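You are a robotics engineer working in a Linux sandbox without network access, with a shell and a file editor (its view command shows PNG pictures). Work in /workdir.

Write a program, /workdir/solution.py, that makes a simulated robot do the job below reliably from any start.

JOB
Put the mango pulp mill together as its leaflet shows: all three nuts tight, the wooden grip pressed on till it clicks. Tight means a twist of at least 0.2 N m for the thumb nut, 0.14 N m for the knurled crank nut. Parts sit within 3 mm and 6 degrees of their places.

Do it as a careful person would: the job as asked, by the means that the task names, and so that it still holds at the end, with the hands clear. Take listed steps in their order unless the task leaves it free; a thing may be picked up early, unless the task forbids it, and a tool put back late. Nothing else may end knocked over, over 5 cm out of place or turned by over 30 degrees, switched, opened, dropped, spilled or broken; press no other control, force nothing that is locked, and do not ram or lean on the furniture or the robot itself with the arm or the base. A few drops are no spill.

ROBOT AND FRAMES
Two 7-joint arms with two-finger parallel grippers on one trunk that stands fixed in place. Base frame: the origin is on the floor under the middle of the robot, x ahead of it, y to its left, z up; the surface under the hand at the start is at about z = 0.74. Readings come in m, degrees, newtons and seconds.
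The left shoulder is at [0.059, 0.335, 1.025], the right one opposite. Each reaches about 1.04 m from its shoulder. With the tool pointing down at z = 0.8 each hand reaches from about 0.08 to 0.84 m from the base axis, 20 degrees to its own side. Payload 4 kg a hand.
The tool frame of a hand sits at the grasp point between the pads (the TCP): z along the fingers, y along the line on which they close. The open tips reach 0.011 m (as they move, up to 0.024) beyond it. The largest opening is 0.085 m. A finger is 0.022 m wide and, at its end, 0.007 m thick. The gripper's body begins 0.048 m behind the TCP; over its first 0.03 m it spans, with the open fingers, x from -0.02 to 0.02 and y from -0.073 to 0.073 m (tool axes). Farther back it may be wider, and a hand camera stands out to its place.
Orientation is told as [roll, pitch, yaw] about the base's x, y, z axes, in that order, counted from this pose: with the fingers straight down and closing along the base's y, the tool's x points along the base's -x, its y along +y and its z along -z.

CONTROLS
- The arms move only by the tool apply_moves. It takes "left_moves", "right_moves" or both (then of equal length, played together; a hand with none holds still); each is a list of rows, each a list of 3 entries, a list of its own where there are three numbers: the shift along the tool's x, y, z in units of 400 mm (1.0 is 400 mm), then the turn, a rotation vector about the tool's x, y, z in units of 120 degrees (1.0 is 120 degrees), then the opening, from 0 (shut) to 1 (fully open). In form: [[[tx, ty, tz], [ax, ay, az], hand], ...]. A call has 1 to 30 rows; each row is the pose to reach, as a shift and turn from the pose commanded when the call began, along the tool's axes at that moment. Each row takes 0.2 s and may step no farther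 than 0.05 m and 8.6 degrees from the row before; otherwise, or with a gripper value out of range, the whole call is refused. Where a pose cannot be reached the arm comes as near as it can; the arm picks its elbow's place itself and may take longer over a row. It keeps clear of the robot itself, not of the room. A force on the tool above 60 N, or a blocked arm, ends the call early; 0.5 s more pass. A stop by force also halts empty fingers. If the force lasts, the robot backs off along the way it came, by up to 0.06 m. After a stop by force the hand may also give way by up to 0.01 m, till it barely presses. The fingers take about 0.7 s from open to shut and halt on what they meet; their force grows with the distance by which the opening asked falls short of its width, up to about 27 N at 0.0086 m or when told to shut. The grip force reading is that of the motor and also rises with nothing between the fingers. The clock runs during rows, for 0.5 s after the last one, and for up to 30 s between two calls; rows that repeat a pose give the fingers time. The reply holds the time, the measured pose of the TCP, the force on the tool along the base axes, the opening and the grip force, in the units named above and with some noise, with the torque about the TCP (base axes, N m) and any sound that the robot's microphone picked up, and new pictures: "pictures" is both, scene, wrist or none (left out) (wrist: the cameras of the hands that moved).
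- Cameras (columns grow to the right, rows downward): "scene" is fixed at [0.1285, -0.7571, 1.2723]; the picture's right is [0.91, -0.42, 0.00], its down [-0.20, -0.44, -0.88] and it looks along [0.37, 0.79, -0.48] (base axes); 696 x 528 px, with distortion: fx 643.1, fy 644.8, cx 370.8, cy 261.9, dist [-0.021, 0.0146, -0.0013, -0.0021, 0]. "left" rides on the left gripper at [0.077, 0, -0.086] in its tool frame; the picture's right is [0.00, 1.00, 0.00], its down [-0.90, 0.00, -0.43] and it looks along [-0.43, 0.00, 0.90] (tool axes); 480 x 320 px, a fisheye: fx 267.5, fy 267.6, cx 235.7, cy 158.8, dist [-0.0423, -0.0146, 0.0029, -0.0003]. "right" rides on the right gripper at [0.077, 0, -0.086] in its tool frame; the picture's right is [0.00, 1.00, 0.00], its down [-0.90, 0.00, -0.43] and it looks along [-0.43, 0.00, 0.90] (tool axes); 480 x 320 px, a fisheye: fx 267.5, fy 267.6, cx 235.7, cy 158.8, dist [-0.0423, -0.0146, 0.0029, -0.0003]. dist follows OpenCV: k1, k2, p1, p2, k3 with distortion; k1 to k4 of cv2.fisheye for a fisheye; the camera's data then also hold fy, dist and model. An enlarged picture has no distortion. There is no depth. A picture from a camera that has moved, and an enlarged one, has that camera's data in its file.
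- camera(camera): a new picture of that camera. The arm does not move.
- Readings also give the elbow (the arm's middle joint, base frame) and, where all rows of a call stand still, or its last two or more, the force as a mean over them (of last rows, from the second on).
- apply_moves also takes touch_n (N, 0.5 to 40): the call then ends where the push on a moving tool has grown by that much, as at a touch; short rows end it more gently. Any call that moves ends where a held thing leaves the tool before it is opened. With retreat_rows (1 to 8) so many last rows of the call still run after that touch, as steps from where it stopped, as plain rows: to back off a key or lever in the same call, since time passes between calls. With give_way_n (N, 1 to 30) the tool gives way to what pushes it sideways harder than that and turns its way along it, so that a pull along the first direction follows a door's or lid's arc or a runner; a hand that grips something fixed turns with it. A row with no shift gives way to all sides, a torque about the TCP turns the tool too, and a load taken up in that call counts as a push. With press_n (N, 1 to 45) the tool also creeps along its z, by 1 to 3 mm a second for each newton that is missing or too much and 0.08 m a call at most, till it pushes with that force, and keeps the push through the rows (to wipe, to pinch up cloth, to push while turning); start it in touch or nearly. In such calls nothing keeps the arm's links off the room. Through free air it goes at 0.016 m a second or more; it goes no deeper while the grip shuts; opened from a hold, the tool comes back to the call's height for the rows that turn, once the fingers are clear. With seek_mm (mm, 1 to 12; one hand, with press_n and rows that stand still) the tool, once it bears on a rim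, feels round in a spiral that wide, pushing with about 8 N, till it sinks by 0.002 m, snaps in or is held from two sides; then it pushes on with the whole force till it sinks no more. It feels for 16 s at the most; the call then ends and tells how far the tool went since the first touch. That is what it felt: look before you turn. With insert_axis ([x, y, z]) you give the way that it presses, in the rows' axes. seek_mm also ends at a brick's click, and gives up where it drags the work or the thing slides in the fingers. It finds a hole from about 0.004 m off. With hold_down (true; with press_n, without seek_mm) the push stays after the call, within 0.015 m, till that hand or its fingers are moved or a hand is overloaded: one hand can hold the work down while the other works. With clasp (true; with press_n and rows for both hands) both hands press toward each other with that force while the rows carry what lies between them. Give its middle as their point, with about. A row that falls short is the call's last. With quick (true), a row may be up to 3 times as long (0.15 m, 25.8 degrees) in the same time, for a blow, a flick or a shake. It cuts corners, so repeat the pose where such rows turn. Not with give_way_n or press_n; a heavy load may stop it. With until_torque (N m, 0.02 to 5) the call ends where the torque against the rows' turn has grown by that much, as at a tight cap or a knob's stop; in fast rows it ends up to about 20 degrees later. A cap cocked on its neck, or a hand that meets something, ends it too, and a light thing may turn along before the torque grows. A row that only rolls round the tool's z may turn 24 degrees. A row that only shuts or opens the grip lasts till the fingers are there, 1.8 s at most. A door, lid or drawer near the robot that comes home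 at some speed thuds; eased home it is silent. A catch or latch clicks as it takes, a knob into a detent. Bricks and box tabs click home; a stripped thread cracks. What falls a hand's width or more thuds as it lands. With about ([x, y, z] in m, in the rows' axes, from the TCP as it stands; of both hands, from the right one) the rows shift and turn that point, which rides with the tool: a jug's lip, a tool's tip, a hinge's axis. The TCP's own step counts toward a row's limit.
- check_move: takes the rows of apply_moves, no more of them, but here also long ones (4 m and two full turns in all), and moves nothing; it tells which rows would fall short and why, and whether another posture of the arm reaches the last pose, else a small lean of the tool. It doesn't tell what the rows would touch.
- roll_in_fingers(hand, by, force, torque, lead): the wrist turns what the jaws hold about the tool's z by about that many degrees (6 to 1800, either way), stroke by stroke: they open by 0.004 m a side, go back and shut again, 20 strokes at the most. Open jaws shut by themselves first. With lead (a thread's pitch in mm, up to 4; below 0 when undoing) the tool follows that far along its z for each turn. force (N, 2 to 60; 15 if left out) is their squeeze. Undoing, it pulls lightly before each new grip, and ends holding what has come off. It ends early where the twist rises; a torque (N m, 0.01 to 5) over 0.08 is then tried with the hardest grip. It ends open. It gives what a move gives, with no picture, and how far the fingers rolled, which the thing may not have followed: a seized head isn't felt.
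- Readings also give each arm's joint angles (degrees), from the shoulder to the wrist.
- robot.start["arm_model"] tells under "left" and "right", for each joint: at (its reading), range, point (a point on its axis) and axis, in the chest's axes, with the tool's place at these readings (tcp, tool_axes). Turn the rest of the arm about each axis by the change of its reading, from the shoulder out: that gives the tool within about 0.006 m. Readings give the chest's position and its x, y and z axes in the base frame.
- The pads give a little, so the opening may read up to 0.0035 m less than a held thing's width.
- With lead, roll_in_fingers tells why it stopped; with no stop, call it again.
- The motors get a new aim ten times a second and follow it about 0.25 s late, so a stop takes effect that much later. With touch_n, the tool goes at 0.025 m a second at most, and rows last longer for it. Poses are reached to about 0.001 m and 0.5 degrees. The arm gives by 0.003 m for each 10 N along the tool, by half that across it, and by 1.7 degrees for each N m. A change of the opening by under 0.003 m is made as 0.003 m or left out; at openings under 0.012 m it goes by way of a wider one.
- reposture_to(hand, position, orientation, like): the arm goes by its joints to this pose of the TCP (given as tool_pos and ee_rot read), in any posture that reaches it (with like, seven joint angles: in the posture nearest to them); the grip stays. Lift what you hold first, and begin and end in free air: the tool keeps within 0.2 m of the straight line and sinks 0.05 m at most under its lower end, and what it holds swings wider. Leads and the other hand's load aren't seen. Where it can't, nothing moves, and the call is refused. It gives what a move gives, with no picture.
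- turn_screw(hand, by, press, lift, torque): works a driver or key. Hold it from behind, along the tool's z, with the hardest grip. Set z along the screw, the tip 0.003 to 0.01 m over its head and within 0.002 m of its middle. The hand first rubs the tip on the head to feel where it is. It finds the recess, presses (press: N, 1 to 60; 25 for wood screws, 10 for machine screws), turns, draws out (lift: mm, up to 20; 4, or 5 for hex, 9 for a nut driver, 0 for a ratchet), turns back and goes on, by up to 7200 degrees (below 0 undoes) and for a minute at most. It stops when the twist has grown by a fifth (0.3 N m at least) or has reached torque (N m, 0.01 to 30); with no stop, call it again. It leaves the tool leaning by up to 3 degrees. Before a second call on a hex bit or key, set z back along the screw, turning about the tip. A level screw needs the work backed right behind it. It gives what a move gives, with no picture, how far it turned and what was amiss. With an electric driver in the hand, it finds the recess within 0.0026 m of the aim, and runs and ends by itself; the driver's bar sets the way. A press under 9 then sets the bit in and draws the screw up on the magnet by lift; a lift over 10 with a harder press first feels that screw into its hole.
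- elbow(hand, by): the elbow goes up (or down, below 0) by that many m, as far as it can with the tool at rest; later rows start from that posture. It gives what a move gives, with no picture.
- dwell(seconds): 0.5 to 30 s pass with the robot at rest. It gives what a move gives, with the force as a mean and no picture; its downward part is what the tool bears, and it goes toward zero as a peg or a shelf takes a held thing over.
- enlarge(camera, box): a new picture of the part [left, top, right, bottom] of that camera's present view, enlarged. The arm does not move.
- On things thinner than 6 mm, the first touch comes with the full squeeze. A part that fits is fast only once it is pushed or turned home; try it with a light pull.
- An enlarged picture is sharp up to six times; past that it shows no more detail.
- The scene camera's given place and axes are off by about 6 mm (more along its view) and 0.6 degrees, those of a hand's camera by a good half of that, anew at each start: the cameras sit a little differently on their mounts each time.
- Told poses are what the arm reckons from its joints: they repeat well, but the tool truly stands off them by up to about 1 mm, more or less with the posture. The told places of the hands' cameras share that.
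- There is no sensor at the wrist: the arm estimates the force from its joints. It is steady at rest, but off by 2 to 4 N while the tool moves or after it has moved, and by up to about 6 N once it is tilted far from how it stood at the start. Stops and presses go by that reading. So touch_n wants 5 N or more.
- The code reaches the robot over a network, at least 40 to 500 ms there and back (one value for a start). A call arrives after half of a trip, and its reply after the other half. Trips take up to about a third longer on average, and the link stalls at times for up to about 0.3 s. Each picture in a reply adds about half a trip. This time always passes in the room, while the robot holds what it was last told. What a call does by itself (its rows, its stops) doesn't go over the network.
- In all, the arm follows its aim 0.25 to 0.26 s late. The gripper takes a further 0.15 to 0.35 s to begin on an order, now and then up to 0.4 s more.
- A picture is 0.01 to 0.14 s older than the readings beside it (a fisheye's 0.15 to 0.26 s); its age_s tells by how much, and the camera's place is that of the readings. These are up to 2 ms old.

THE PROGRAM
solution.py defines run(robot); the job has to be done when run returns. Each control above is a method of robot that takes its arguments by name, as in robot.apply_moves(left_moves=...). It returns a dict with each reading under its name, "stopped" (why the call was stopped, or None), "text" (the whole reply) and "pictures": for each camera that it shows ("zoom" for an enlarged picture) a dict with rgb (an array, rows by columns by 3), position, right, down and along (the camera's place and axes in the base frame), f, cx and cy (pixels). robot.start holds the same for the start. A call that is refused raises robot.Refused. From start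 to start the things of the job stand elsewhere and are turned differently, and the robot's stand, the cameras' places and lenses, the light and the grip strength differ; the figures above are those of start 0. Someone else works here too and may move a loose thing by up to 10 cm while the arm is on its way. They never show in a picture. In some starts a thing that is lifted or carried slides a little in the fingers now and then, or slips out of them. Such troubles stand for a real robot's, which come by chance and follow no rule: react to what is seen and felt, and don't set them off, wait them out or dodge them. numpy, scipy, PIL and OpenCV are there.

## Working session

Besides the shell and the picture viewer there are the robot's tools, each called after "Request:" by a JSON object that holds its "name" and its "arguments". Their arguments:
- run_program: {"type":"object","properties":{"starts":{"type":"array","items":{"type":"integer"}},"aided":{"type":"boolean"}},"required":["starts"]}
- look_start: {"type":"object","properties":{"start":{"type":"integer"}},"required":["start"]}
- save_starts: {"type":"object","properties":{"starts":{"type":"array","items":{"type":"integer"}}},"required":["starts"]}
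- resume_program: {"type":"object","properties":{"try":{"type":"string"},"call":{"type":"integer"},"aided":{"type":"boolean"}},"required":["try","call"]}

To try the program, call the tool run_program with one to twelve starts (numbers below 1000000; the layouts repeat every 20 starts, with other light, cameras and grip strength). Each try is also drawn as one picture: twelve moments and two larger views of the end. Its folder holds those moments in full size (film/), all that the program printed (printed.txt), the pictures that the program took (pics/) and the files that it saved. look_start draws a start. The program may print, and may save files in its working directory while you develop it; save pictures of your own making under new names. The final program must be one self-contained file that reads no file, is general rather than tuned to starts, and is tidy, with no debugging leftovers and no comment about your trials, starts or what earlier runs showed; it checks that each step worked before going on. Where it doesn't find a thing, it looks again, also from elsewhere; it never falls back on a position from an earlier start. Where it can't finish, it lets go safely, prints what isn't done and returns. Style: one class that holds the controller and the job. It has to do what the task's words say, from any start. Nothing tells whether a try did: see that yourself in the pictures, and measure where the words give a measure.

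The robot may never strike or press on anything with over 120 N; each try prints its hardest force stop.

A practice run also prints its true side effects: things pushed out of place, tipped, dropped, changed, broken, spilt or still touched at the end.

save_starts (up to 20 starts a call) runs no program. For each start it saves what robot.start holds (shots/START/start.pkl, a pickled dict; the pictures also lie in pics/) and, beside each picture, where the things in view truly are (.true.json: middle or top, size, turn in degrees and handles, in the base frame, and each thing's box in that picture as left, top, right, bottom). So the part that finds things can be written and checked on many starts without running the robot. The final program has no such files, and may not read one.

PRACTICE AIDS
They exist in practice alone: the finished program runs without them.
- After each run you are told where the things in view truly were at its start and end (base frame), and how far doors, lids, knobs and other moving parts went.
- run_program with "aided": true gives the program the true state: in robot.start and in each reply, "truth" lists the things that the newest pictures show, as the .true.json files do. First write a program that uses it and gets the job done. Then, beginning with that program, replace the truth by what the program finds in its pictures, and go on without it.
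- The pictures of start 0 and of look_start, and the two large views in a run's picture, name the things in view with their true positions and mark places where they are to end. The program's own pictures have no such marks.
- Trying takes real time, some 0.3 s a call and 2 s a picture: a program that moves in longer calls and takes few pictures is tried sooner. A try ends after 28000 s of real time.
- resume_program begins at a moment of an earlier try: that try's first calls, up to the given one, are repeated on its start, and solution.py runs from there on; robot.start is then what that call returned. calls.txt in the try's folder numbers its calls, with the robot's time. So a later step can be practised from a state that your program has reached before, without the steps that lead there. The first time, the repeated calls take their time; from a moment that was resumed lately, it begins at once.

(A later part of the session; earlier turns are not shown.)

```bash
cd /workdir && sed -n 1,420p src/d_job.py
```

```text
class Failed(Exception):
    """A step did not work."""


class Lost(Failed):
    """A part is neither in the hand nor in its seat; it can be looked for and taken again."""


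OPEN = 85.0
LOOKOUT = 1070.0
SHOULDERS = {hand: np.array([59.0, 335.0 * side]) for hand, side in SIDE.items()}


def seat_at(z, x=0.0, yaw=0.0):
    return Pose.upright((x, 0, z), yaw)


class MillJob:
    """The controller and the job."""

    def __init__(self, robot):
        self.robot = robot
        self.reading = robot.start
        self.lens = {hand: robot.start['pictures'][hand] for hand in SIDE}
        self.mount = {hand: self.tool(hand).inv() @ camera_pose(self.lens[hand]) for hand in SIDE}
        self.opening = {hand: OPEN for hand in SIDE}
        self.held = {hand: None for hand in SIDE}  # a part and its pose in the tool's frame
        self.taken_at = {}                         # the tool's pose at each hand's last pick
        self.stand = None
        self.lettering = 0.0                       # above 0 if the stand's lettering lies on its -y side
        self.mounted = []                          # parts and their poses in the stand's frame
        self.loose = []                            # parts and where they were last seen
        self.clicked = False

    # ---- Moving ----

    def call(self, control, **arguments):
        reply = getattr(self.robot, control)(**arguments)
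        if 'left_tool_pos' in reply:
            self.reading = reply
            self.clicked |= any(sound in str(reply.get('heard')) for sound in ('snap', 'click'))
        return reply

    def tool(self, hand):
        roll, pitch, yaw = self.reading[hand + '_ee_rot']
        return Pose.tool(np.array(self.reading[hand + '_tool_pos']) * 1000, yaw, pitch, roll)

    def width(self, hand):
        return self.reading[hand + '_opening'] * 1000

    def turn_to(self, hand, goal):
        """The tool's yaw, pitch and roll, and their changes up to goal by the way round that the wrist can go."""
        now, then = (Rotation.from_matrix(pose.R @ FINGERS_DOWN).as_euler('xyz', degrees=True)[::-1]
                     for pose in (self.tool(hand), goal))
        turn = wrap(then - now)
        if abs(turn[0]) > 5:
            wound, middle = SIDE[hand] * (150 - self.reading[hand + '_joint angles'][6]), SIDE[hand] * 145
            turn[0] = middle + wrap(then[0] - middle) - wound - wrap(now[0] - wound)
        return now, turn

    def play(self, hand, poses, **options):
        """One call of apply_moves that takes the tool through poses."""
        back = self.tool(hand).inv()
        rows = [[(step.p / 400).tolist(), (Rotation.from_matrix(step.R).as_rotvec(degrees=True) / 120).tolist(),
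                 float(np.clip(self.opening[hand] / OPEN, 0, 1))] for step in (back @ pose for pose in poses)]
        reply = self.call('apply_moves', **{hand + '_moves': rows}, pictures='none', **options)
        if self.held[hand]:
            part = self.held[hand][0]
            if reply['stopped'] and not options:
                self.call('dwell', seconds=0.8)
            if self.width(hand) < part.width - 3:
                self.held[hand] = None
                raise Lost(f'the {part.name} slipped out of the hand')
        if reply['stopped'] and not options:
            raise Lost(f'the {hand} hand was stopped: {reply["stopped"]}')
        return reply

    def move(self, hand, goal, stride=45.0, rest=0, **options):
        """Moves the tool straight to goal, by stride mm a row at the most, and rests there for some rows.

        Tells whether a touch ended the move.
        """
        while True:
            start = self.tool(hand)
            angles, turn = self.turn_to(hand, goal)
            need = max(np.linalg.norm(goal.p - start.p) / stride, np.abs(turn).sum() / 8.0, 1e-3)
            share = min(1.0, 25 / need)
            speeds = np.ones(int(np.ceil(need * share - 1e-6)))
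            if stride > 5 and need > 0.3:
                speeds = np.r_[0.3, 0.7, speeds[2:], 0.7, 0.3]
            shares = np.r_[np.cumsum(speeds) / speeds.sum(), np.ones(rest if share == 1 else 0)] * share
            poses = [Pose.tool(start.p + s * (goal.p - start.p), *(angles + s * turn)) for s in shares]
            if self.play(hand, poses, **options)['stopped']:
                return True
            miss = poses[-1].inv() @ self.tool(hand)
            if np.linalg.norm(miss.p) > 45 or Rotation.from_matrix(miss.R).magnitude() > np.radians(25):
                raise Failed(f'the {hand} arm cannot reach its goal')
            if share == 1:
                return False

    def settle(self, hand, goal, within=0.5):
        """Moves to goal and corrects for the joints' friction till the tool is this near."""
        for _ in range(5):
            miss = goal.p - self.tool(hand).p
            turn = Rotation.from_matrix(goal.R @ self.tool(hand).R.T).as_rotvec(degrees=True)
            if np.linalg.norm(miss[:2]) < within and abs(miss[2]) < 1.2 and np.abs(turn).max() < within + 0.1:
                return
            self.move(hand, goal.shifted(-0.35 * miss * (np.linalg.norm(miss) < 1.5)), stride=15, rest=2)
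        if np.linalg.norm(goal.p - self.tool(hand).p) > 4:
            raise Failed(f'the {hand} arm cannot reach its goal')

    def set_opening(self, hand, opening):
        self.opening[hand] = opening
        self.play(hand, [self.tool(hand)] * 2)

    def let_go(self, hand, gap):
        self.held[hand] = None
        self.set_opening(hand, min(OPEN, self.width(hand) + gap))

    def rise(self, hand, by):
        self.move(hand, self.tool(hand).shifted(by * UP), stride=25, rest=2)

    def travel(self, hand, goal):
        """Rises till the hand and its load clear the mill, crosses over and comes down to goal."""
        here = self.tool(hand)
        top = max([STUD_TOP] + [pose.p[2] + part.height for part, pose in self.mounted])
        height = TABLE + top + 18 + (self.held[hand][1].p[2] if self.held[hand] else 25)
        if here.p[2] < height - 5:
            self.move(hand, Pose([*here.p[:2], height], here.R))
        if height > goal.p[2] + 5:
            self.move(hand, Pose([*goal.p[:2], height], goal.R))
        self.move(hand, goal, rest=3)

    def lookout(self, hand, x=400.0, y=290.0):
        """Takes the hand high over a place; y counts toward its own side."""
        self.travel(hand, Pose.tool([x, SIDE[hand] * y, LOOKOUT], SIDE[hand] * 15))

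    def sweep(self, hand, centre, angle, **options):
        """Swings the tool about the vertical through centre."""
        pivot, count = Pose(centre), int(min(26, abs(angle) / 1.5)) + 1
        start = pivot.inv() @ self.tool(hand)
        shares = np.r_[np.arange(1, count + 1) / count, 1, 1]
        self.play(hand, [pivot @ Pose.upright((0, 0, 0), angle * s) @ start for s in shares], **options)

    # ---- Seeing ----

    def snap(self, hand, centre, half):
        """An enlarged picture about a direction of the hand's camera; both are tangents of angles."""
        lens = self.lens[hand]
        ends = np.array([centre - np.array([half, 0]), centre + np.array([half, 0])])
        radius = np.linalg.norm(ends, axis=1, keepdims=True) + 1e-9
        angle = np.arctan(radius)
        bent = angle * (1 + sum(k * angle ** (2 * i + 2) for i, k in enumerate(lens['dist'])))
        (left, top), (right, bottom) = ends / radius * bent * lens['f'] + [lens['cx'], lens['cy']]
        rows, columns = lens['rgb'].shape[:2]
        row = np.clip((top + bottom) / 2, 12, rows - 12)
        frame = [np.clip(left, 0, columns - 40), row - 12, np.clip(right, 40, columns), row + 12]
        return self.call('enlarge', camera=hand, box=[int(round(v)) for v in frame])['pictures']['zoom']

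    def view(self, hand, centre=(0, -0.05), half=0.75):
        tool = self.tool(hand)
        return View(self.snap(hand, np.array(centre), half), tool @ self.mount[hand], tool, self.width(hand))

    def look_at(self, hand, solids, pose, margin):
        """A view that takes in these solids with a margin."""
        camera = self.tool(hand) @ self.mount[hand]
        rays = camera.inv()(outline_points([(solids, pose)], camera.p))
        depth = np.maximum(rays[:, 2:], 30)
        low = np.clip(((rays[:, :2] - margin) / depth).min(0), [-1.0, -0.9], 0.7)
        high = np.clip(((rays[:, :2] + margin) / depth).max(0), -0.7, [1.0, 0.9])
        return self.view(hand, (low + high) / 2, np.clip((high - low).max() / 2, 0.15, 0.85))

    def calibrate(self, hand):
        """Finds how the hand's camera sits on its mount, by how the open gripper shows in it."""
        for x, y in ((400, 290), (460, 290), (340, 290), (400, 180)):
            self.lookout(hand, x, y)
            fit = fit_mount(self.snap(hand, np.array([0, 0.4]), 0.6), self.mount[hand], self.width(hand))
            if fit.support > 0.8:
                self.mount[hand] = fit.pose
                return
        raise Failed(f'the {hand} camera could not be calibrated')

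    def bodies(self, hand=None, without=None):
        """The stand, what is mounted on it, and what the hand holds."""
        found = [(STAND, self.stand)] + [(part, self.stand @ pose) for part, pose in self.mounted]
        if hand and self.held[hand]:
            found.append((self.held[hand][0], self.tool(hand) @ self.held[hand][1]))
        return [(part.solids, pose) for part, pose in found if part is not without]

    def placed(self, wanted):
        return self.stand @ next(pose for part, pose in self.mounted if part is wanted)

    def locate(self, hand, solids, pose, span, spread, others, turn=0):
        """Looks for solids within span and turn of pose, and fits them."""
        view = self.look_at(hand, solids, pose, span + 4)
        pose = slide_search(view, solids, pose, span, others, turns=np.arange(-turn, turn + 0.1, 2))
        return fit_edges([view], solids, pose, spread, others)

    def inspect(self, hand, part, pose, span):
        """The pose of a loose part that stands within span of pose, or None."""
        view, others = self.look_at(hand, part.solids, pose, span + 4), self.bodies()
        fits = {}
        for kind in LOOK_ALIKE if part in LOOK_ALIKE else [part]:
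            near = slide_search(view, kind.solids, pose, span, others, turns=np.arange(-6, 7, 2) if kind.period else [0])
            fits[kind] = fit_edges([view], kind.solids, near, [3, 3, 2, 0, 0, 3 * bool(kind.period)], others)
        if fits[part].support < max(0.55, *(fit.support for fit in fits.values())):
            return None
        pose = fits[part].pose
        level = min((part.rest, TRAY, TABLE), key=lambda z: abs(z - pose.p[2]))
        pose = pose.shifted(view.along_sight(pose.p + part.face * UP, level - pose.p[2]))
        return fit_edges([view], part.solids, pose, [2, 2, 0, 0, 0, 2 * bool(part.period)], others).pose

    def survey(self, wanted):
        """Finds the hand's loose parts, from one lookout after another till the wanted one is among them."""
        hand = wanted.hand
        self.loose = [(part, pose) for part, pose in self.loose if part.hand != hand]
        missing = [part for part in PARTS[len(self.mounted):] if part.hand == hand]
        x = float(np.clip(self.stand.p[0] - 30, 390, 580))
        for place in ((x, 290), (x + 70, 230), (x - 90, 290), (x, 430), (x, 120), (380, 0), (540, 40), (280, 400)):
            self.lookout(hand, *place)
            view = self.view(hand)
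            for part in dict.fromkeys(missing):
                for guess in spot(view, part, self.bodies()):
                    if part in missing and all(np.linalg.norm(guess.p - pose.p) > 20 for _, pose in self.loose):
                        pose = self.inspect(hand, part, guess, 9)
                        if pose:
                            self.loose.append((part, pose))
                            missing.remove(part)
            if any(part is wanted for part, _ in self.loose):
                return
        raise Failed(f'the {wanted.name} was not found')

    def match_stand(self, hand, pose, span):
        """Fits the stand near pose and takes that as its place if the picture bears it out."""
        before, self.stand = self.stand, pose
        view = self.look_at(hand, STAND.solids, pose, span + 4)
        others = self.bodies(hand, without=STAND)
        pose = slide_search(view, STAND.solids, pose, span, others, turns=np.arange(-4, 5, 2) if span > 5 else [0])
        fit = fit_edges([view], STAND.solids, pose, [3, 3, 0, 0, 0, 2], others)
        self.stand = fit.pose if fit.support > 0.5 else before
        if fit.support > 0.5 and not self.mounted:
            self.lettering += lettering(view, self.stand, self.bodies(hand))
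        return fit.support > 0.5

    def find_stand(self, hand):
        for place in ((430, 60), (560, 100), (340, 40), (480, -30), (480, 200)):
            self.lookout(hand, *place)
            for guess in spot(self.view(hand), STAND):
                yaw = self.stand.yaw + wrap(guess.yaw - self.stand.yaw, 180) if self.stand else guess.yaw
                if self.match_stand(hand, Pose.upright(guess.p, yaw), 16) and self.match_stand(hand, self.stand, 3):
                    return
        raise Failed('the stand was not found')

    def stand_stayed(self, hand):
        """Looks at the stand again, finds it anew if it has been moved, and tells whether it had stayed."""
        if self.match_stand(hand, self.stand, 4):
            return True
        self.find_stand(hand)
        return False

    def see_held(self, hand):
        """Fits the held part; its depth and tilt are let go only if it has clearly slid in the fingers."""
        part, held = self.held[hand]
        tool, spin = self.tool(hand), 2 * bool(part.period)
        pose, pivot = tool @ held, held.inv()([0, 0, 15])
        view = self.look_at(hand, part.solids, pose, 10)
        firm = fit_edges([view], part.solids, pose, [1.5, 1.5, 0.1, 0.3, 0.3, spin], pivot=pivot)
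        slid = fit_edges([view], part.solids, pose, [3, 3, 4, 5, 5, spin], pivot=pivot, reaches=(5, 3, 1.6, 1.0, 0.6, 0.4))
        best = slid if slid.support > firm.support + 0.08 else firm
        if best.support > 0.3:
            self.held[hand] = (part, tool.inv() @ best.pose)

    # ---- Handling ----

    def roomy_yaw(self, part, pose, shunned):
        """The tool's yaw for a pick that leaves room between the hand and the things about the part."""
        side = SIDE[part.hand]
        if part.period >= 180:
            yaws = [pose.yaw, pose.yaw + 180]
            yaws.sort(key=lambda yaw: abs(wrap(yaw - side * 110)))
        else:
            yaws = [side * yaw for yaw in (35, 60, 85, 110, 135, 160, 185, 15)]
        yaws = [yaw for yaw in yaws if all(abs(wrap(yaw - bad)) > 30 for bad in shunned)] or yaws
        about = outline_points(self.bodies() + [(other.solids, at) for other, at in self.loose], 1e5 * UP)
        return max(yaws, key=lambda yaw: min(12, clearance(part.grasp(pose, yaw), part.width + 20, about)))

    def take(self, part):
        """Picks the part up from wherever it stands now."""
        hand, shunned = part.hand, []
        above = (part.height - part.pinch[2] + 5) * UP
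        for _ in range(6):
            if not any(other is part for other, _ in self.loose):
                self.survey(part)
            pose = self.loose.pop([other for other, _ in self.loose].index(part))[1]
            yaw = self.roomy_yaw(part, pose, shunned)
            self.opening[hand] = min(OPEN, part.width + 20)
            self.travel(hand, part.grasp(pose, yaw).shifted(above + 15 * UP))
            pose = self.inspect(hand, part, pose, 7)
            if pose is None:
                continue
            if part.period >= 180:
                yaw = pose.yaw + wrap(yaw - pose.yaw, 180)
            grasp = part.grasp(pose, yaw)
            self.settle(hand, grasp.shifted(above), 1.5)
            if self.move(hand, grasp, stride=4.5, touch_n=9) and self.tool(hand).p[2] > grasp.p[2] + 2:
                shunned.append(yaw)
                continue
            self.settle(hand, grasp, 1.0)
            self.set_opening(hand, 0)
            if abs(self.width(hand) - part.width) < 3:
                self.taken_at[hand] = self.tool(hand)
                held = self.tool(hand).inv() @ pose
                self.held[hand] = (part, held.shifted([0, (grasp.inv() @ pose).p[1] - held.p[1], 0]))
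                return
            self.set_opening(hand, min(OPEN, part.width + 20))
        raise Failed(f'the {part.name} could not be picked up')

    def tool_for(self, hand, target, yaw):
        """The tool's pose that brings the held part to target, as near to this yaw as the part's symmetry allows."""
        part, held = self.held[hand]
        spare = wrap(yaw - (target @ held.inv()).yaw)
        return target.nudged([0, 0, 0, 0, 0, spare - (wrap(spare, part.period) if part.period else 0)]) @ held.inv()

    def lower(self, hand, goal, slack):
        """Lowers the held part till it touches, and tells whether it got within slack of goal's height."""
        for feel in (False, False, True):
            if feel:
                self.play(hand, [self.tool(hand)] * 3, press_n=8, seek_mm=3)
                goal = Pose([*self.tool(hand).p[:2], goal.p[2]], goal.R)
            self.move(hand, goal.shifted(-9 * UP), stride=1.3, touch_n=7)
            if self.tool(hand).p[2] < goal.p[2] + slack:
                return True
        return False

    def put(self, part, seat, yaw, hover, lead_in, slack=2.3, aim=None, aside=0.0):
        """Takes the part and sets it in its seat, still holding it.

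        It is seen from hover above the seat, or aside of that, and lowered by touch from lead_in above it.
        aim looks at what the part goes on, and gives the true target for the expected one.
        """
        hand = part.hand
        self.take(part)
        for _ in range(4):
            goal = self.tool_for(hand, self.stand @ seat, yaw)
            self.travel(hand, goal.shifted(hover * UP).nudged([0, aside, 0, 0, 0, 0]))
            if not self.stand_stayed(hand):
                continue
            self.see_held(hand)
            target = aim(self.stand @ seat) if aim else self.stand @ seat
            goal = self.tool_for(hand, target, yaw)
            if np.linalg.norm((goal.p - self.tool(hand).p)[:2]) > 3:
                self.move(hand, goal.shifted(hover * UP), stride=25)
            self.settle(hand, goal.shifted((lead_in + 2.5) * UP), 0.5 if hand == RIGHT else 1.0)
            if self.lower(hand, goal, slack):
                return
        raise Failed(f'the {part.name} would not go into its seat')

    def leave(self, part, seat, gap=12.0, rise=60.0):
        """Lets go of the part, draws back and checks that it sits in its seat."""
        hand = part.hand
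        if self.held[hand]:
            self.let_go(hand, gap)
        self.rise(hand, rise)
        spread = [3, 3, 1.5, 3, 3, 5 * bool(part.period)]
        fit = self.locate(hand, part.solids, self.stand @ seat, 4, spread, self.bodies(), 8 * bool(part.period))
        miss = (self.stand @ seat).inv() @ fit.pose
        if fit.support < 0.45:
            raise Lost(f'the {part.name} is not in its seat')
        if np.linalg.norm(miss.p) > 4 or miss.tilt > 6:
            self.loose.insert(0, (part, fit.pose))
            raise Lost(f'the {part.name} sits askew')
        self.mounted.append((part, Pose(seat.p, (self.stand.inv() @ fit.pose).R)))

    def aim_at_stud(self, target):
        """The target of a nut, from the end of the stud that it goes on."""
        fit = self.locate(RIGHT, STUD_END, target.shifted(COUNTERBORE * UP), 2.5, [1.5, 1.5, 0, 0, 0, 0], self.bodies(RIGHT))
        return fit.pose.shifted(-COUNTERBORE * UP) if fit.support > 0.6 else target

    def see_paddle(self):
        pose = self.stand @ Pose.upright((0, 0, PADDLE_SEAT), self.placed(PADDLE).yaw - self.stand.yaw)
        fit = self.locate(RIGHT, PADDLE.solids, pose, 1, [0.7, 0.7, 0, 1.5, 1.5, 5], self.bodies(RIGHT, without=PADDLE), 12)
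        return fit.pose if fit.support > 0.45 else pose

    def see_crank(self, yaw, droop=0.0):
        """The crank's pose on the shaft, expected near this yaw and drooping by about droop."""
        pose = (self.stand @ seat_at(CRANK_SEAT, yaw=yaw - self.stand.yaw)).nudged([0, 0, 0, 0, droop, 0], pivot=(5, 0, 0))
        view, others = self.look_at(RIGHT, CRANK.solids, pose, 14), self.bodies(RIGHT, without=CRANK)
        turns = [Pose.upright(self.stand.p, turn) @ Pose(-self.stand.p) @ pose for turn in np.arange(-14, 15, 2.0)]
        pose = max(turns, key=lambda turned: edge_score(view, CRANK.solids, turned, others))
        return fit_edges([view], CRANK.solids, pose, [1, 1, 0.2 + droop / 10, 2, 1 + droop / 2, 4], others,
                         reaches=(4, 2.5, 1.6, 1.0, 0.6, 0.4) if droop else (1.6, 1.0, 0.6, 0.4))

    def screw(self, part, lowest, torque, least):
        """Runs the nut that sits on its stud down and tightens it to torque, or at least till it bears least."""
        axis = (self.tool(RIGHT) @ self.held[RIGHT][1]).p
        height, lowest = axis[2], TABLE + lowest
        self.let_go(RIGHT, 8)
        rolled = 0.0
        for _ in range(9):
            self.settle(RIGHT, part.grasp(Pose([*axis[:2], max(lowest, height - rolled / 360)]), self.tool(RIGHT).yaw), 0.7)
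            run_down = rolled < 2900
            reply = self.call('roll_in_fingers', hand=RIGHT, lead=1.0, torque=torque if run_down else least,
                              by=max(180.0, 2900 - rolled) if 1100 < rolled < 2900 else 1100.0)
            self.opening[RIGHT] = self.width(RIGHT)
            rolled += reply.get('fingers rolled', 0.0)
            if 'nothing' in str(reply['stopped']):
                raise Lost(f'the {part.name} came off its stud')
            if 'twist' in str(reply['stopped']) and rolled > 1700:
                return
        raise Failed(f'the {part.name} did not get tight')

    # ---- The job ----

    def between_posts(self):
        """A yaw of the left tool at which its fingers and camera pass between the posts."""
        return (self.stand.yaw + 35) % 90 + 10

    def crank_heading(self):
```

```bash
cd /workdir && sed -n 420,640p src/d_job.py
```

```text
    def crank_heading(self):
        """Where the crank has to point for the left hand to hold it from the side."""
        return float(np.degrees(np.arccos(np.clip((400 - self.stand.p[0]) / 368, -0.55, 0.1))))

    def overreach(self, shift=0.0):
        """How far the work on the stand lies beyond easy reach, if the stand stood nearer by shift."""
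        places = self.stand([(0, 0, 0), (-POST_X, 0, 0), (POST_X, 0, 0)])[:, :2] - (shift, 0)
        return np.linalg.norm(places - [SHOULDERS[LEFT], SHOULDERS[RIGHT], SHOULDERS[RIGHT]], axis=1).max() - 665

    def set_up_stand(self):
        """Finds the stand and draws it nearer by its ring if the arms could not work on it."""
        self.calibrate(RIGHT)
        self.calibrate(LEFT)
        self.find_stand(LEFT)
        for _ in range(4):
            if self.overreach() < 0:
                return
            hand = LEFT if self.stand.p[1] > 20 else RIGHT
            self.lookout(LEFT)
            posts = outline_points([(STAND.solids[3:], self.stand)], 1e5 * UP)
            grasps = [STAND.grasp(self.stand, 90 + turn).nudged([0, 0, 0, 0, 0, 180 * (hand == RIGHT)])
                      for turn in sorted(range(-90, 91, 10), key=abs)]
            grasp = self.stand.inv() @ max(grasps, key=lambda tool: min(8, clearance(tool, 26, posts)))
            self.opening[hand] = 26
            self.travel(hand, (self.stand @ grasp).shifted(35 * UP))
            if self.stand_stayed(hand):
                self.settle(hand, (self.stand @ grasp).shifted(18 * UP), 1.5)
                if not self.move(hand, self.stand @ grasp, stride=4, touch_n=9):
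                    self.set_opening(hand, 0)
                    shift = next(shift for shift in range(10, 400, 5) if self.overreach(shift) < -15)
                    self.move(hand, self.tool(hand).shifted([-shift, 0, 0]), stride=4, touch_n=25)
                    self.set_opening(hand, 26)
            self.lookout(hand)
            self.find_stand(LEFT)
        raise Failed('the stand is out of reach')

    def mount_cup(self):
        self.put(CUP, seat_at(CUP_SEAT), self.between_posts(), hover=110, lead_in=8, slack=5.5)
        self.leave(CUP, seat_at(CUP_SEAT), gap=5, rise=130)

    def mount_hopper(self):
        self.put(HOPPER, seat_at(HOPPER_SEAT), self.between_posts(), hover=50, lead_in=12, slack=3.5)
        self.leave(HOPPER, seat_at(HOPPER_SEAT), gap=16, rise=90)

    def mount_sieve(self):
        self.put(SIEVE, seat_at(SIEVE_SEAT), self.between_posts(), hover=60, lead_in=10)
        self.leave(SIEVE, seat_at(SIEVE_SEAT), rise=90)

    def mount_paddle(self):
        seat = seat_at(PADDLE_SEAT, yaw=self.crank_heading() - self.stand.yaw)
        self.put(PADDLE, seat, 75, hover=45, lead_in=15)
        self.leave(PADDLE, seat, gap=16, rise=70)
        self.lookout(LEFT, y=340)

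    def mount_sleeve(self):
        seat = seat_at(PADDLE_SEAT + HUB_TOP)
        self.put(SLEEVE, seat, -50, hover=78, lead_in=60,
                 aim=lambda target: Pose([*self.see_paddle()([0, 0, SHOULDER])[:2], target.p[2]]))
        self.leave(SLEEVE, seat, rise=80)

    def mount_bridge(self):
        self.put(BRIDGE, seat_at(POST_TOP), -95, hover=50, lead_in=20, aside=45)
        self.leave(BRIDGE, seat_at(POST_TOP), rise=70)

    def mount_thumb_nut(self, x):
        self.put(THUMB_NUT, seat_at(STUD_TOP - COUNTERBORE, x), -60, hover=28, lead_in=COUNTERBORE, aim=self.aim_at_stud)
        self.screw(THUMB_NUT, BRIDGE_TOP, torque=0.3, least=0.23)
        self.leave(THUMB_NUT, seat_at(BRIDGE_TOP, x), rise=50)

    def mount_crank(self):
        """Sets the crank on the shaft's hexagon, over one of the blades."""
        def over_blade(target):
            paddle = self.see_paddle()
            return Pose.upright([*paddle([0, 0, SHOULDER])[:2], target.p[2]], target.yaw + wrap(paddle.yaw - target.yaw, 120))

        heading = self.crank_heading()
        heading += wrap(self.placed(PADDLE).yaw - heading, 120)
        self.put(CRANK, seat_at(CRANK_SEAT, yaw=heading - self.stand.yaw), heading, hover=45, lead_in=20, aim=over_blade)
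        heading = (self.tool(RIGHT) @ self.held[RIGHT][1]).yaw
        self.let_go(RIGHT, 12)
        self.rise(RIGHT, 50)
        self.note_crank(heading, droop=9)

    def note_crank(self, yaw, droop=0.0):
        """Checks that the crank is on the shaft, and notes and gives its pose."""
        fit = self.see_crank(yaw, droop)
        if fit.support < 0.5:
            raise Lost('the crank is not on the shaft')
        others = [(part, pose) for part, pose in self.mounted if part is not CRANK]
        self.mounted = others + [(CRANK, self.stand.inv() @ fit.pose)]
        return fit.pose

    def mount_crank_nut(self):
        """Screws the knurled nut on while the left hand keeps the crank from turning, its fingers astride the pin."""
        shaft_top = PADDLE_SEAT + SHAFT_TOP
        self.put(CRANK_NUT, seat_at(shaft_top - COUNTERBORE), -60, hover=28, lead_in=COUNTERBORE, aim=self.aim_at_stud)
        heading = self.placed(CRANK).yaw
        tips = self.stand.p + polar(PIN_X - 6, heading, CRANK_TOP + 13.5)
        fork = Pose.tool(tips, heading + 180, -75).nudged([0, 0, -tip_reach(10), 0, 0, 0])
        out = polar(1, heading)
        raised, parked = Pose([*(fork.p + 130 * out)[:2], 1060], fork.R), Pose.tool([400, 340, LOOKOUT], heading + 180)
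        self.opening[LEFT] = 30
        self.move(LEFT, parked)
        self.move(LEFT, raised)
        try:
            self.move(LEFT, fork.shifted(70 * out))
            self.settle(LEFT, fork.shifted(25 * out), 1.5)
            self.move(LEFT, fork, stride=4, touch_n=8)
            self.set_opening(LEFT, 11)
            self.screw(CRANK_NUT, CRANK_TOP, torque=0.25, least=0.18)
        finally:
            self.set_opening(LEFT, 30)
            self.move(LEFT, fork.shifted(80 * out), stride=15)
            self.move(LEFT, raised)
            self.move(LEFT, parked)
        self.mounted[-1] = (CRANK, seat_at(CRANK_SEAT, yaw=heading - self.stand.yaw))
        self.leave(CRANK_NUT, seat_at(CRANK_TOP), rise=50)

    def mount_grip(self):
        """Slides the grip on the pin and presses on its top with the shut fingers till it clicks."""
        def on_pin(target):
            return Pose(self.note_crank(heading)([PIN_X, 0, 9]))

        heading = self.placed(CRANK).yaw
        self.clicked = False
        self.put(GRIP, self.stand.inv() @ Pose(self.placed(CRANK)([PIN_X, 0, 9])), heading, hover=46, lead_in=PIN_LENGTH,
                 slack=4.5, aim=on_pin)
        foot = (self.tool(RIGHT) @ self.held[RIGHT][1]).p
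        over = Pose.tool(foot + (GRIP.height + tip_reach(0)) * UP, heading)
        self.let_go(RIGHT, 12)
        self.move(RIGHT, over.shifted(8 * UP), stride=15)
        self.set_opening(RIGHT, 0)
        self.move(RIGHT, over.shifted(-9 * UP), stride=1.5, touch_n=7)
        for force in (20, 30, 38, 45, 45):
            if not self.clicked:
                self.play(RIGHT, [self.tool(RIGHT)] * 8, press_n=force)
        self.centre_play()
        self.opening[RIGHT] = 34
        self.rise(RIGHT, 45)
        if not self.clicked:
            raise Failed('the grip did not click')
        self.mounted.append((GRIP, self.stand.inv() @ Pose(self.note_crank(heading)([PIN_X, 0, 9]))))

    def centre_play(self):
        pass

    def set_crank_along_bridge(self):
        """Turns the finished crank by its nut till it lies along the bridge, as the leaflet shows it from above."""
        goal = self.stand.yaw + 180 * (self.lettering < 0)
        for _ in range(4):
            heading = self.placed(CRANK).yaw
            turn = np.clip(wrap(goal - heading), -130, 130)
            if abs(turn) < 2:
                return
            yaw = -140 - turn / 2 + wrap(heading + 140 + turn / 2, 180)
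            grasp = CRANK_NUT.grasp(self.stand @ seat_at(CRANK_TOP + 2), yaw)
            self.opening[RIGHT] = 34
            self.travel(RIGHT, grasp.shifted(45 * UP))
            self.settle(RIGHT, grasp.shifted(18 * UP), 1.0)
            self.move(RIGHT, grasp, stride=4, touch_n=9)
            self.set_opening(RIGHT, 0)
            self.sweep(RIGHT, self.tool(RIGHT).p, turn)
            self.set_opening(RIGHT, 34)
            self.rise(RIGHT, 55)
            self.mounted = [(part, pose) for part, pose in self.mounted if part is not GRIP]
            self.mounted.append((GRIP, seat_at(0, yaw=heading + turn - self.stand.yaw) @ seat_at(CRANK_TOP, PIN_X)))
            self.note_crank(heading + turn)
        raise Failed('the crank does not lie along the bridge')

    def clear_hands(self):
        """Sets down what a hand still holds, where it was taken, and draws both hands back."""
        for hand in SIDE:
            try:
                if self.held[hand]:
                    self.travel(hand, self.taken_at[hand].shifted(12 * UP))
                    self.move(hand, self.taken_at[hand].shifted(-8 * UP), stride=1.5, touch_n=7)
                    self.let_go(hand, 12)
                self.lookout(hand, y=340)
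            except (Failed, self.robot.Refused) as trouble:
                print(f'The {hand} hand could not be drawn back: {trouble}.')

    def attempt(self, step):
        """Does a step, and again from its start if its part gets lost on the way."""
        for tries_left in (3, 2, 1, 0):
            try:
                return step()
            except Lost:
                if not tries_left:
                    raise

    def steps(self):
        return [('stand', self.set_up_stand), ('cup', self.mount_cup), ('hopper', self.mount_hopper),
                ('sieve', self.mount_sieve), ('paddle', self.mount_paddle), ('sleeve', self.mount_sleeve),
                ('bridge', self.mount_bridge), ('first thumb nut', lambda: self.mount_thumb_nut(-POST_X)),
                ('second thumb nut', lambda: self.mount_thumb_nut(POST_X)), ('crank', self.mount_crank),
                ('crank nut', self.mount_crank_nut), ('grip', self.mount_grip),
                ('turning the crank along the bridge', self.set_crank_along_bridge)]

    def run(self):
        steps = self.steps()
        try:
            while steps:
                self.attempt(steps[0][1])
                steps.pop(0)
            print('The mill is put together.')
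        except (Failed, self.robot.Refused) as trouble:
            print(f'Stopped because {trouble}. Not done: {", ".join(name for name, _ in steps)}.')
        self.clear_hands()


def run(robot):
    MillJob(robot).run()
```

```bash
cd /workdir && cat src/b_parts.py src/c_eyes.py dev/dbg.py
```

```text
# The parts, each with its foot at z = 0, and the heights at which they sit in the stand.
TABLE, TRAY = 740.0, 744.0
POST_X, POST_TOP, STUD_TOP = 80.0, 165.0, 184.0
CUP_SEAT, HOPPER_SEAT, SIEVE_SEAT, PADDLE_SEAT = 14.0, 79.1, 109.6, 113.9
BRIDGE_TOP, CRANK_SEAT, CRANK_TOP = 173.0, 180.0, 189.0
HUB_TOP, SHOULDER, SHAFT_TOP = 26.5, 66.0, 86.0
PIN_X, PIN_LENGTH, COUNTERBORE = 50.0, 21.0, 5.0
LEFT, RIGHT = 'left', 'right'
SIDE = {LEFT: 1, RIGHT: -1}


def stud(bottom, top, at=(0, 0)):
    return Lathe([(0, bottom), (2.8, bottom), (2.8, top - 1.2), (1.9, top), (0, top)], at)


def mirrored(half):
    return half + [(x, -y) for x, y in half[::-1]]


def green(r, g, b):
    return np.clip((g / (r + 4) - 1.15) * 5, 0, 1) * np.clip((g / (b + 1) - 0.85) * 8, 0, 1)


def red(r, g, b):
    return np.clip((r / (g + 4) - 1.5) * 3, 0, 1) * np.clip((b / (g + 1) - 0.6) * 6, 0, 1)


def brass(r, g, b):
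    return np.clip((g / (b + 4) - 1.7) * 2, 0, 1) * np.clip((g / (r + 1) - 0.62) * 10, 0, 1)


def brown(r, g, b):
    return np.clip((r / (g + 2) - 1.1) * 6, 0, 1) * np.clip((r / (b + 2) - 1.1) * 4, 0, 1)


def black(r, g, b):
    return np.clip((105 - np.maximum(r, g)) / 25, 0, 1) * np.clip((1.4 - np.maximum(r, g) / (np.minimum(r, b) + 3)) * 6, 0, 1)


def grey(r, g, b):
    return np.clip((1.45 - np.maximum(r, g) / (np.minimum(r, b) + 3)) * 4, 0, 1) * np.clip((g - 25) / 25, 0, 1)


class Part:
    """What a part looks like and how it is held.

    face is the height of the outline by which it is first spotted, colour rates a pixel as its own,
    and period is the turn after which it looks the same (0 for a round part). The hand's fingertips
    meet it at pinch, where it is width wide and its wall leans by lean.
    """

    def __init__(self, name, solids, face, colour, hand, pinch, width, period=0, lean=0.0, rest=TRAY):
        self.name, self.solids, self.face, self.colour, self.period = name, solids, face, colour, period
        self.hand, self.pinch, self.width, self.lean, self.rest = hand, np.array(pinch, float), width, lean, rest
        self.height = max(solid.high[2] for solid in solids)
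        self.radius = max(np.abs(np.r_[solid.low[:2], solid.high[:2]]).max() for solid in solids)

    def grasp(self, pose, yaw):
        """The tool's pose that pinches the part at pose from above."""
        tips = Pose.upright(pose.p, pose.yaw if self is CRANK else yaw)(self.pinch)
        return Pose.tool(tips, yaw, 0, self.lean).nudged([0, 0, -tip_reach(self.width), 0, 0, 0])


STAND = Part('stand', [
    box(-99.3, 99.3, -59.3, 59.3, 6, 13.7), Lathe([(28.3, 14), (30.3, 14), (30.3, 19), (28.3, 19)]),
    Lathe([(47.3, 99), (56, 99), (56, 107), (47.3, 107)]),
    *(Lathe([(0, 22), (7.4, 22), (7.4, POST_TOP), (0, POST_TOP)], (x, 0)) for x in (-POST_X, POST_X)),
    *(stud(POST_TOP, STUD_TOP, (x, 0)) for x in (-POST_X, POST_X))],
    13.7, green, None, (0, 51.6, 94), 8.7, period=180, rest=TABLE)
CUP = Part('cup', [Lathe([(0, 0), (25.9, 0), (29, 58), (25.9, 58), (23, 3), (0, 3)])],
           58, grey, LEFT, (0, 0, 48), 57.6)
HOPPER = Part('hopper', [Lathe([(14, 0), (17, 0), (46, 19), (46, 27), (52, 27), (49.4, 39), (55, 70), (51.8, 70),
                                (44.9, 32), (44.9, 30.5), (39, 30.5), (39, 20)])],
              70, grey, LEFT, (0, 50.2, 52), 4.4, lean=-10)
SIEVE = Part('sieve', [Lathe([(0, 0), (43.9, 0), (43.9, 3), (10, 3), (10, 17), (5.8, 17), (4, 14.5), (4, 3), (0, 3)])],
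             3, grey, LEFT, (0, 0, 5.5), 19.8)
PADDLE = Part('paddle', [
    Lathe([(0, 0), (1.5, 0), (3.6, 3), (3.6, 17), (12.9, 17), (12.9, HUB_TOP), (6, HUB_TOP), (6, SHOULDER - 0.7),
           (5.3, SHOULDER), (0, SHOULDER)]),
    Prism(hole(0, 4.65, 6, 30)[::-1], SHOULDER, 73.8), stud(73.8, SHAFT_TOP),
    *(box(12.3, 39.8, -1.9, 1.9, 0, 24.5, 120 * k) for k in range(3))],
    24.5, red, LEFT, (0, 0, 36), 12, period=120)
SLEEVE = Part('sleeve', [Lathe([(6.6, 0), (11, 0), (11, 23), (7.8, 23), (6.6, 21)])],
              23, black, RIGHT, (0, 0, 8), 22)
BRIDGE = Part('bridge', [Prism(mirrored([(-95, -14), (95, -14)]), 0, 8,
                               [hole(-POST_X, 3.7), hole(0, 6.9), hole(POST_X, 3.7)])],
              8, green, RIGHT, (0, 0, 0.8), 28, period=180, rest=TRAY + 24)
THUMB_NUT = Part('thumb nut', [Lathe([(0, 0), (13.15, 0), (13.15, 11.4), (12.9, 14.4), (7, 17.5), (0, 18)])],
                 14.4, brass, RIGHT, (0, 0, 3), 26.6)
CRANK = Part('crank', [
    Prism(mirrored([(-11, -5), (-10.3, -8), (-8.2, -10.2), (-5, -11), (11, -11), (53.5, -8.3), (57, -7), (59.3, -4.3),
                    (60, -1.5)]), 0, 9, [hole(0, 5.04, 6, 30)]),
    Lathe([(0, 9), (4, 9), (4, 29), (3, 30), (0, 30)], (PIN_X, 0))],
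    9, grey, RIGHT, (2, 0, 1.5), 23, period=360)
CRANK_NUT = Part('crank nut', [Lathe([(0, 0), (10.95, 0), (10.95, 10.8), (10.4, 13.8), (6, 16.5), (0, 17)])],
                 13.8, black, RIGHT, (0, 0, 3), 21.8)
GRIP = Part('grip', [Lathe([(0, 0), (9.1, 0), (13.45, 22.5), (13.2, 29.4), (7, 33.5), (0, 34)])],
            29.4, brown, RIGHT, (0, 0, 14), 26.8)
PARTS = [CUP, HOPPER, SIEVE, PADDLE, SLEEVE, BRIDGE, THUMB_NUT, THUMB_NUT, CRANK, CRANK_NUT, GRIP]
LOOK_ALIKE = [SLEEVE, CRANK_NUT, GRIP]
STUD_END = [stud(-10, 0)]


def spot(view, part, taken=(), most=4):
    """The likeliest places of part on the table in a wide view, best first; taken lists bodies to pass over."""
    cell, height = max(1.5, part.radius / 30), part.rest + part.face
    rows, columns = view.rgb.shape[:2]
    frame = view.on_plane(np.array([(0, 0), (0, rows), (columns, 0), (columns, rows)]), height)
    xs, ys = (np.arange(max(frame[:, k].min(), low), min(frame[:, k].max(), high), cell)
              for k, (low, high) in enumerate(((150, 900), (-650, 650))))
    pixels = view.project(np.stack([*np.meshgrid(xs, ys), np.full((len(ys), len(xs)), height)], -1))
    image = view.colours(pixels, max(0.5, round(0.4 * cell * view.scale(view.on_plane(view.centre, TABLE)), 1)))
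    usable = view.shows(pixels)
    for solids, pose in taken:
        corners = np.vstack([np.stack(np.meshgrid(*zip(s.low, s.high)), -1).reshape(-1, 3) for s in solids])
        outline = (view.on_plane(view.project(pose(corners)), height)[:, :2] - (xs[0], ys[0])) / cell
        usable &= cv2.fillConvexPoly(np.zeros(usable.shape, np.uint8), cv2.convexHull(outline.astype(np.int32)), 1) == 0
    gx, gy = (cv2.Sobel(image, cv2.CV_32F, *order, scale=1 / 8) for order in ((1, 0), (0, 1)))
    field = np.stack([(gx * gx - gy * gy).sum(2), (2 * gx * gy).sum(2)], -1)
    strength = (np.linalg.norm(field, axis=2) + 1e-6) ** 0.5
    field *= (usable * np.tanh(strength / (0.04 * image.mean(2) + 2)) / strength ** 2)[..., None].astype(np.float32)
    tint = (part.colour(*np.moveaxis(image, 2, 0)) * usable).astype(np.float32)

    edges = np.vstack([solid.edges(1e5 * UP) for solid in part.solids])
    edges = edges[(np.abs(edges[:, 2] - part.face) < 2.5) & (np.abs(edges[:, 5]) < 0.1)]
    half = int(np.linalg.norm(edges[:, :2], axis=1).max() / cell) + 2
    ticks = np.arange(-half, half + 1) * cell
    patch = np.stack([*np.meshgrid(ticks, ticks), np.full((len(ticks),) * 2, part.face - 1.0)], -1).reshape(-1, 3)
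    best, best_yaw = np.zeros(usable.shape, np.float32), np.zeros(usable.shape, np.float32)
    for yaw in np.arange(0, part.period or 1, np.degrees(2 / half)):
        turn = Pose.upright((0, 0, 0), yaw)
        column, row = np.round(turn(edges[:, :3])[:, :2] / cell).astype(int).T + half
        double = 2 * (np.arctan2(edges[:, 4], edges[:, 3]) + np.radians(yaw + 90))
        score = 0
        for k, wave in enumerate((np.cos, np.sin)):
            kernel = np.zeros((len(ticks),) * 2, np.float32)
            np.add.at(kernel, (row, column), wave(double) / len(edges))
            score = score + cv2.filter2D(field[..., k], -1, kernel, borderType=cv2.BORDER_CONSTANT)
        local = turn.inv()(patch)
        body = np.any([s.holds(local) & (s.low[2] < part.face - 1 < s.high[2]) for s in part.solids], 0)
        kernel = (body / body.sum()).reshape(len(ticks), -1).astype(np.float32)
        score = score * cv2.filter2D(tint, -1, kernel, borderType=cv2.BORDER_CONSTANT)
        best_yaw[score > best] = yaw
        best = np.maximum(best, score)
    places, least = [], max(0.1, 0.4 * best.max())
    while len(places) < most and best.max() > least:
        row, column = np.unravel_index(best.argmax(), best.shape)
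        places.append(Pose.upright((xs[column], ys[row], part.rest), best_yaw[row, column]))
        cv2.circle(best, (int(column), int(row)), int(max(18, part.radius / 2) / cell), 0, -1)
    return places


def lettering(view, stand, bodies):
    """How much more white shows on the plate by the stand's -y edge than by its +y edge."""
    strip = np.stack(np.meshgrid(np.arange(-35, 36), np.arange(45, 53), [14.0]), -1).reshape(-1, 3)
    white = []
    for side in (-1, 1):
        points = stand(strip * [1, side, 1])
        pixels = view.project(points)
        seen = view.shows(pixels) & ~is_hidden(points, view.camera.p, [view.gripper, *bodies])
        r, g, _ = view.colours(pixels[seen]).T
        white.append(np.mean(r > 0.8 * g) - 0.12 if len(r) > 60 else 0.0)
    return white[0] - white[1]


def camera_pose(picture):
    """The camera's pose as a picture tells it."""
    u, _, v = np.linalg.svd(np.array([picture['right'], picture['down'], picture['along']]).T)
    return Pose(np.array(picture['position']) * 1000, u @ v)


def fit_mount(picture, mount, opening):
    """Where a hand camera truly sits on its tool, from a picture of the open gripper; mount is the told place."""
    view = View(picture, mount, Pose(), opening)
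    rows = gripper_outline(opening)
    pixels, normals = view.lay(rows, Pose())
    shifts = np.stack(np.meshgrid(*[np.arange(-8, 8.1, 0.8)] * 3), -1).reshape(-1, 3)
    trial = view.project(rows[::2, :3] - shifts[:, None])
    outside, inside = (view.colours(trial + way * normals[::2], 1.5).mean(-1) + 3 for way in (4, -4))
    q = np.r_[shifts[np.tanh(2 * np.log(outside / inside)).mean(1).argmax()] @ mount.R, np.zeros(4)]

    def misses(values):
        view.camera = mount.nudged(values)
        return ((view.project(rows[:, :3]) - found) * normals).sum(1) + values[6]

    for reach in (8, 5, 3, 2.5):
        view.camera = mount.nudged(q)
        pixels, normals = view.lay(rows, Pose())
        offsets = np.arange(-reach - 0.5, reach + 0.6, 0.25)
        profile = view.colours(pixels[:, None] + offsets[:, None] * normals[:, None]).mean(-1)
        rise = np.maximum(profile[:, 4:] - profile[:, :-4], 0) + 1e-3
        peak = np.maximum(rise - 0.6 * rise.max(1, keepdims=True), 0)
        found = pixels + (peak @ offsets[2:-2] / peak.sum(1))[:, None] * normals
        weight = np.minimum(1, rise.max(1) / 8)
        q = least_squares(lambda v: np.r_[misses(v) * weight / 0.3, v / [3, 3, 3, 0.35, 0.35, 0.35, 0.15]], q, loss='soft_l1').x
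    return Fit(mount.nudged(q), np.mean((np.abs(misses(q)) < 0.8) & (weight > 0.4)), len(rows))


# ======== development only ========
import pickle, time, traceback
_LOG=open('log.txt','w'); _N=[0,0]; _JOB=[None]
def log(*a):
    _LOG.write(' '.join(str(np.round(x,2).tolist()) if isinstance(x,(np.ndarray,float)) else str(x) for x in a)+'\n'); _LOG.flush()
def ps(P):
    e=Rotation.from_matrix(P.R if P.R[2,2]>0 else P.R@FINGERS_DOWN).as_euler('xyz',degrees=True)
    return '(%.1f %.1f %.1f | %.1f %.1f %.1f)'%(*P.p,*e)
_call=MillJob.call
def _c(self,control,**k):
    _JOB[0]=self; _N[0]+=1; r=_call(self,control,**k)
    if r.get('truth'): self.truth=r['truth']
    if control in('enlarge','camera') or 'left_tool_pos' not in r: return r
    for h in ([k['hand']] if 'hand' in k else [h for h in SIDE if h+'_moves' in k] or [RIGHT]):
        extra=[l for l in r['text'].split('\n') if not l.startswith(('clock','left_','right_','chest')) and 'joints allow a turn' not in l]
        extra=[l.replace('the force on the tool changed by as much as was asked; the commanded pose now lies on the row\'s line, as far along as the tool got','TOUCH') for l in extra]
        o={a:b for a,b in k.items() if a not in('left_moves','right_moves','pictures','hand')}
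        if 'heard' in r['text']: extra.append('KEY '+repr(r.get('heard')))
        log(f"  #{_N[0]} t{r['clock']:.0f} {h[0]} {control[:5]}",o or '',ps(self.tool(h)),'F',r[h+'_contact_force'],'Mz',r[h+'_moment'][2],'w %.1f'%self.width(h),'j7 %.0f'%r[h+'_joint angles'][6],*extra)
    return r
MillJob.call=_c
_fit=fit_edges
def overlay(v,solids,pose,others):
    im=(255*(v.rgb/255)**.8).astype(np.uint8).copy(); rows=visible_edges(solids,pose,v.camera.p,[v.gripper,*others])
    for u in v.project(pose(rows[:,:3])): cv2.circle(im,tuple(int(round(a*16)) for a in np.clip(u,-999,999)),10,(255,0,255),-1,cv2.LINE_AA,4)
    return im
def _nm(solids): return next((p.name for p in [STAND]+PARTS if p.solids is solids),'stud')
def fit_edges(views,solids,pose,spread,others=(),**k):
    r=_fit(views,solids,pose,spread,others,**k); _N[1]+=1; name=_nm(solids); v=views[-1]
    log(f'  FIT{_N[1]} {name}',ps(r.pose),'d',r.pose.p-(k.get('prior') or pose).p,'sup %.2f n %d'%(r.support,r.count))
    im=overlay(v,solids,r.pose,others); cv2.putText(im,f'{_N[1]} {name} {r.support:.2f}',(4,16),0,.55,(255,255,0),1,cv2.LINE_AA)
    cv2.imwrite(f'fit{_N[1]:03d}.jpg',im[:,:,::-1],[1,85])
    pickle.dump(dict(views=[(cv2.imencode('.jpg',v.rgb.astype(np.uint8),[1,97])[1],v.f,v.centre,v.camera.p,v.camera.R,v.tool.p,v.tool.R,v.width)],name=name,pose=(r.pose.p,r.pose.R),start=(pose.p,pose.R),
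        others=[(_nm(s),q.p,q.R) for s,q in others],spread=spread,truth=getattr(_JOB[0],'truth',None)),open(f'fit{_N[1]:03d}.pkl','wb'))
    return r
_spot=spot
def spot(v,part,*a,**k):
    r=_spot(v,part,*a,**k); log('  SPOT',part.name,*['(%.0f %.0f %.0f)'%(*p.p[:2],p.yaw) for p in r])
    if not hasattr(v,'saved'):
        v.saved=1; cv2.imwrite(f'wide{_N[0]:04d}.jpg',v.rgb.astype(np.uint8)[:,:,::-1],[1,97]); pickle.dump((v.f,v.centre,v.camera.p,v.camera.R,v.tool.p,v.tool.R,v.width,getattr(_JOB[0],'truth',None)),open(f'wide{_N[0]:04d}.pkl','wb'))
    return r
_vi=View.__init__
def _v(self,picture,camera,tool,opening): _vi(self,picture,camera,tool,opening); self.width=opening
View.__init__=_v
def shot(job,name,cam='scene',X=None,size=200):
    if X is None: p=job.call('camera',camera=cam)['pictures'][cam]
    else:
        c=job.scene; v=camera_pose(c).inv()(X); u=v[:2]/v[2]*c['f']+[c['cx'],c['cy']]; w=size/2/v[2]*c['f']; H,W=c['rgb'].shape[:2]
        p=job.call('enlarge',camera='scene',box=[int(np.clip(u[0]-w*1.3,0,W-60)),int(np.clip(u[1]-w,0,H-50)),int(np.clip(u[0]+w*1.3,60,W)),int(np.clip(u[1]+w,50,H))])['pictures']['zoom']
    cv2.imwrite(name+'.jpg',p['rgb'][:,:,::-1])
def truth(job,*names):
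    for t in getattr(job,'truth',None) or []:
        if not names or any(n in t['name'] for n in names): log('  TRUE',t['name'],t['centre'],'yaw',t['yaw'],'tilt',t['tilt'],t['foot_top_z'])
def save_state(job,tag):
    d={k:v for k,v in job.__dict__.items() if k not in('robot','reading','truth')}
    class P(pickle.Pickler):
        def persistent_id(self,o):
            if isinstance(o,Part): return ('part',o.name)
            if isinstance(o,Pose): return ('pose',o.p.tolist(),o.R.tolist())
            if isinstance(o,np.ndarray) and o.ndim==3: return ('img',o.shape)
    with open(f'state_{_N[0]:04d}_{tag}.pkl','wb') as f: P(f,2).dump((_N,d))
    log('STATE',_N[0],tag)
def load_state(robot,blob):
    import io,base64
    parts={p.name:p for p in [STAND]+PARTS}
    class U(pickle.Unpickler):
        def persistent_load(self,t):
            return parts[t[1]] if t[0]=='part' else Pose(t[1],t[2]) if t[0]=='pose' else np.zeros(t[1],np.uint8)
    n,d=U(io.BytesIO(base64.b64decode(blob))).load(); _N[:]=n
    j=MillJob.__new__(MillJob); j.__dict__.update(d); j.robot=robot; j.reading=robot.start; _JOB[0]=j
    return j
_init=MillJob.__init__
def _i(self,robot):
    _init(self,robot); self.scene=robot.start['pictures']['scene']; _JOB[0]=self
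MillJob.__init__=_i
def _wrap(name,after=None):
    f=getattr(MillJob,name)
    def g(self,*a,**k):
        log(name.upper(),*[getattr(x,'name',x) for x in a if isinstance(x,(Part,str))])
        try: r=f(self,*a,**k)
        except Exception as e:
            if not hasattr(e,'told'):
                e.told=1; log('!!!',name,type(e).__name__,e)
                if not isinstance(e,Failed): log(traceback.format_exc())
                self.robot.dwell(seconds=1); _N[0]+=1; shot(self,f's_{_N[0]:04d}_trouble'); truth(self)
            raise
        if after: after(self,r,*a)
        return r
    setattr(MillJob,name,g)
def _held(j,r,hand,*a):
    p,h=j.held[hand]; log('  HELD',p.name,ps(h),'world',ps(j.tool(hand)@h)); truth(j,p.name.replace('crank nut','knurled'))
def _lower(j,r,hand,goal,slack): log('  END',r,j.tool(hand).p-goal.p)
def _step(j,r,*a):
    shot(j,f's_{_N[0]:04d}',X=j.stand([0,0,130]),size=300)
    if j.mounted: log('SEAT',j.mounted[-1][0].name,ps(j.mounted[-1][1]),'stand',ps(j.stand),'lett',float(j.lettering)); truth(j,'stand',j.mounted[-1][0].name.replace('crank nut','knurled'),*(['paddle','crank'] if len(j.mounted)>8 else []))
    save_state(j,str(len(j.mounted)))
for _n in ('take','survey','find_stand','leave','screw','clear_hands'): _wrap(_n)
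_wrap('see_held',_held); _wrap('lower',_lower); _wrap('attempt',_step)
for _n in ('set_up_stand','mount_cup','mount_hopper','mount_sieve','mount_paddle','mount_sleeve','mount_bridge','mount_thumb_nut','mount_crank','mount_crank_nut','mount_grip','set_crank_along_bridge'): _wrap(_n)
def rel(j,tag):
    shot(j,f's_{_N[0]:04d}_rel',X=j.stand([0,0,170]),size=200); T={t['name']:t for t in getattr(j,'truth',None) or []}
    y=lambda n:T[n]['yaw'] if n in T else np.nan
    log('REL',tag,'stand',y('pulp mill stand'),'crank',y('mill crank'),'paddle',y('mill paddle'),'nut',y('knurled crank nut'),'sieve',y('sieve disc'),'crank-paddle',wrap(y('mill crank')-y('mill paddle'),60),'nut-paddle',wrap(y('knurled crank nut')-y('mill paddle')))
```

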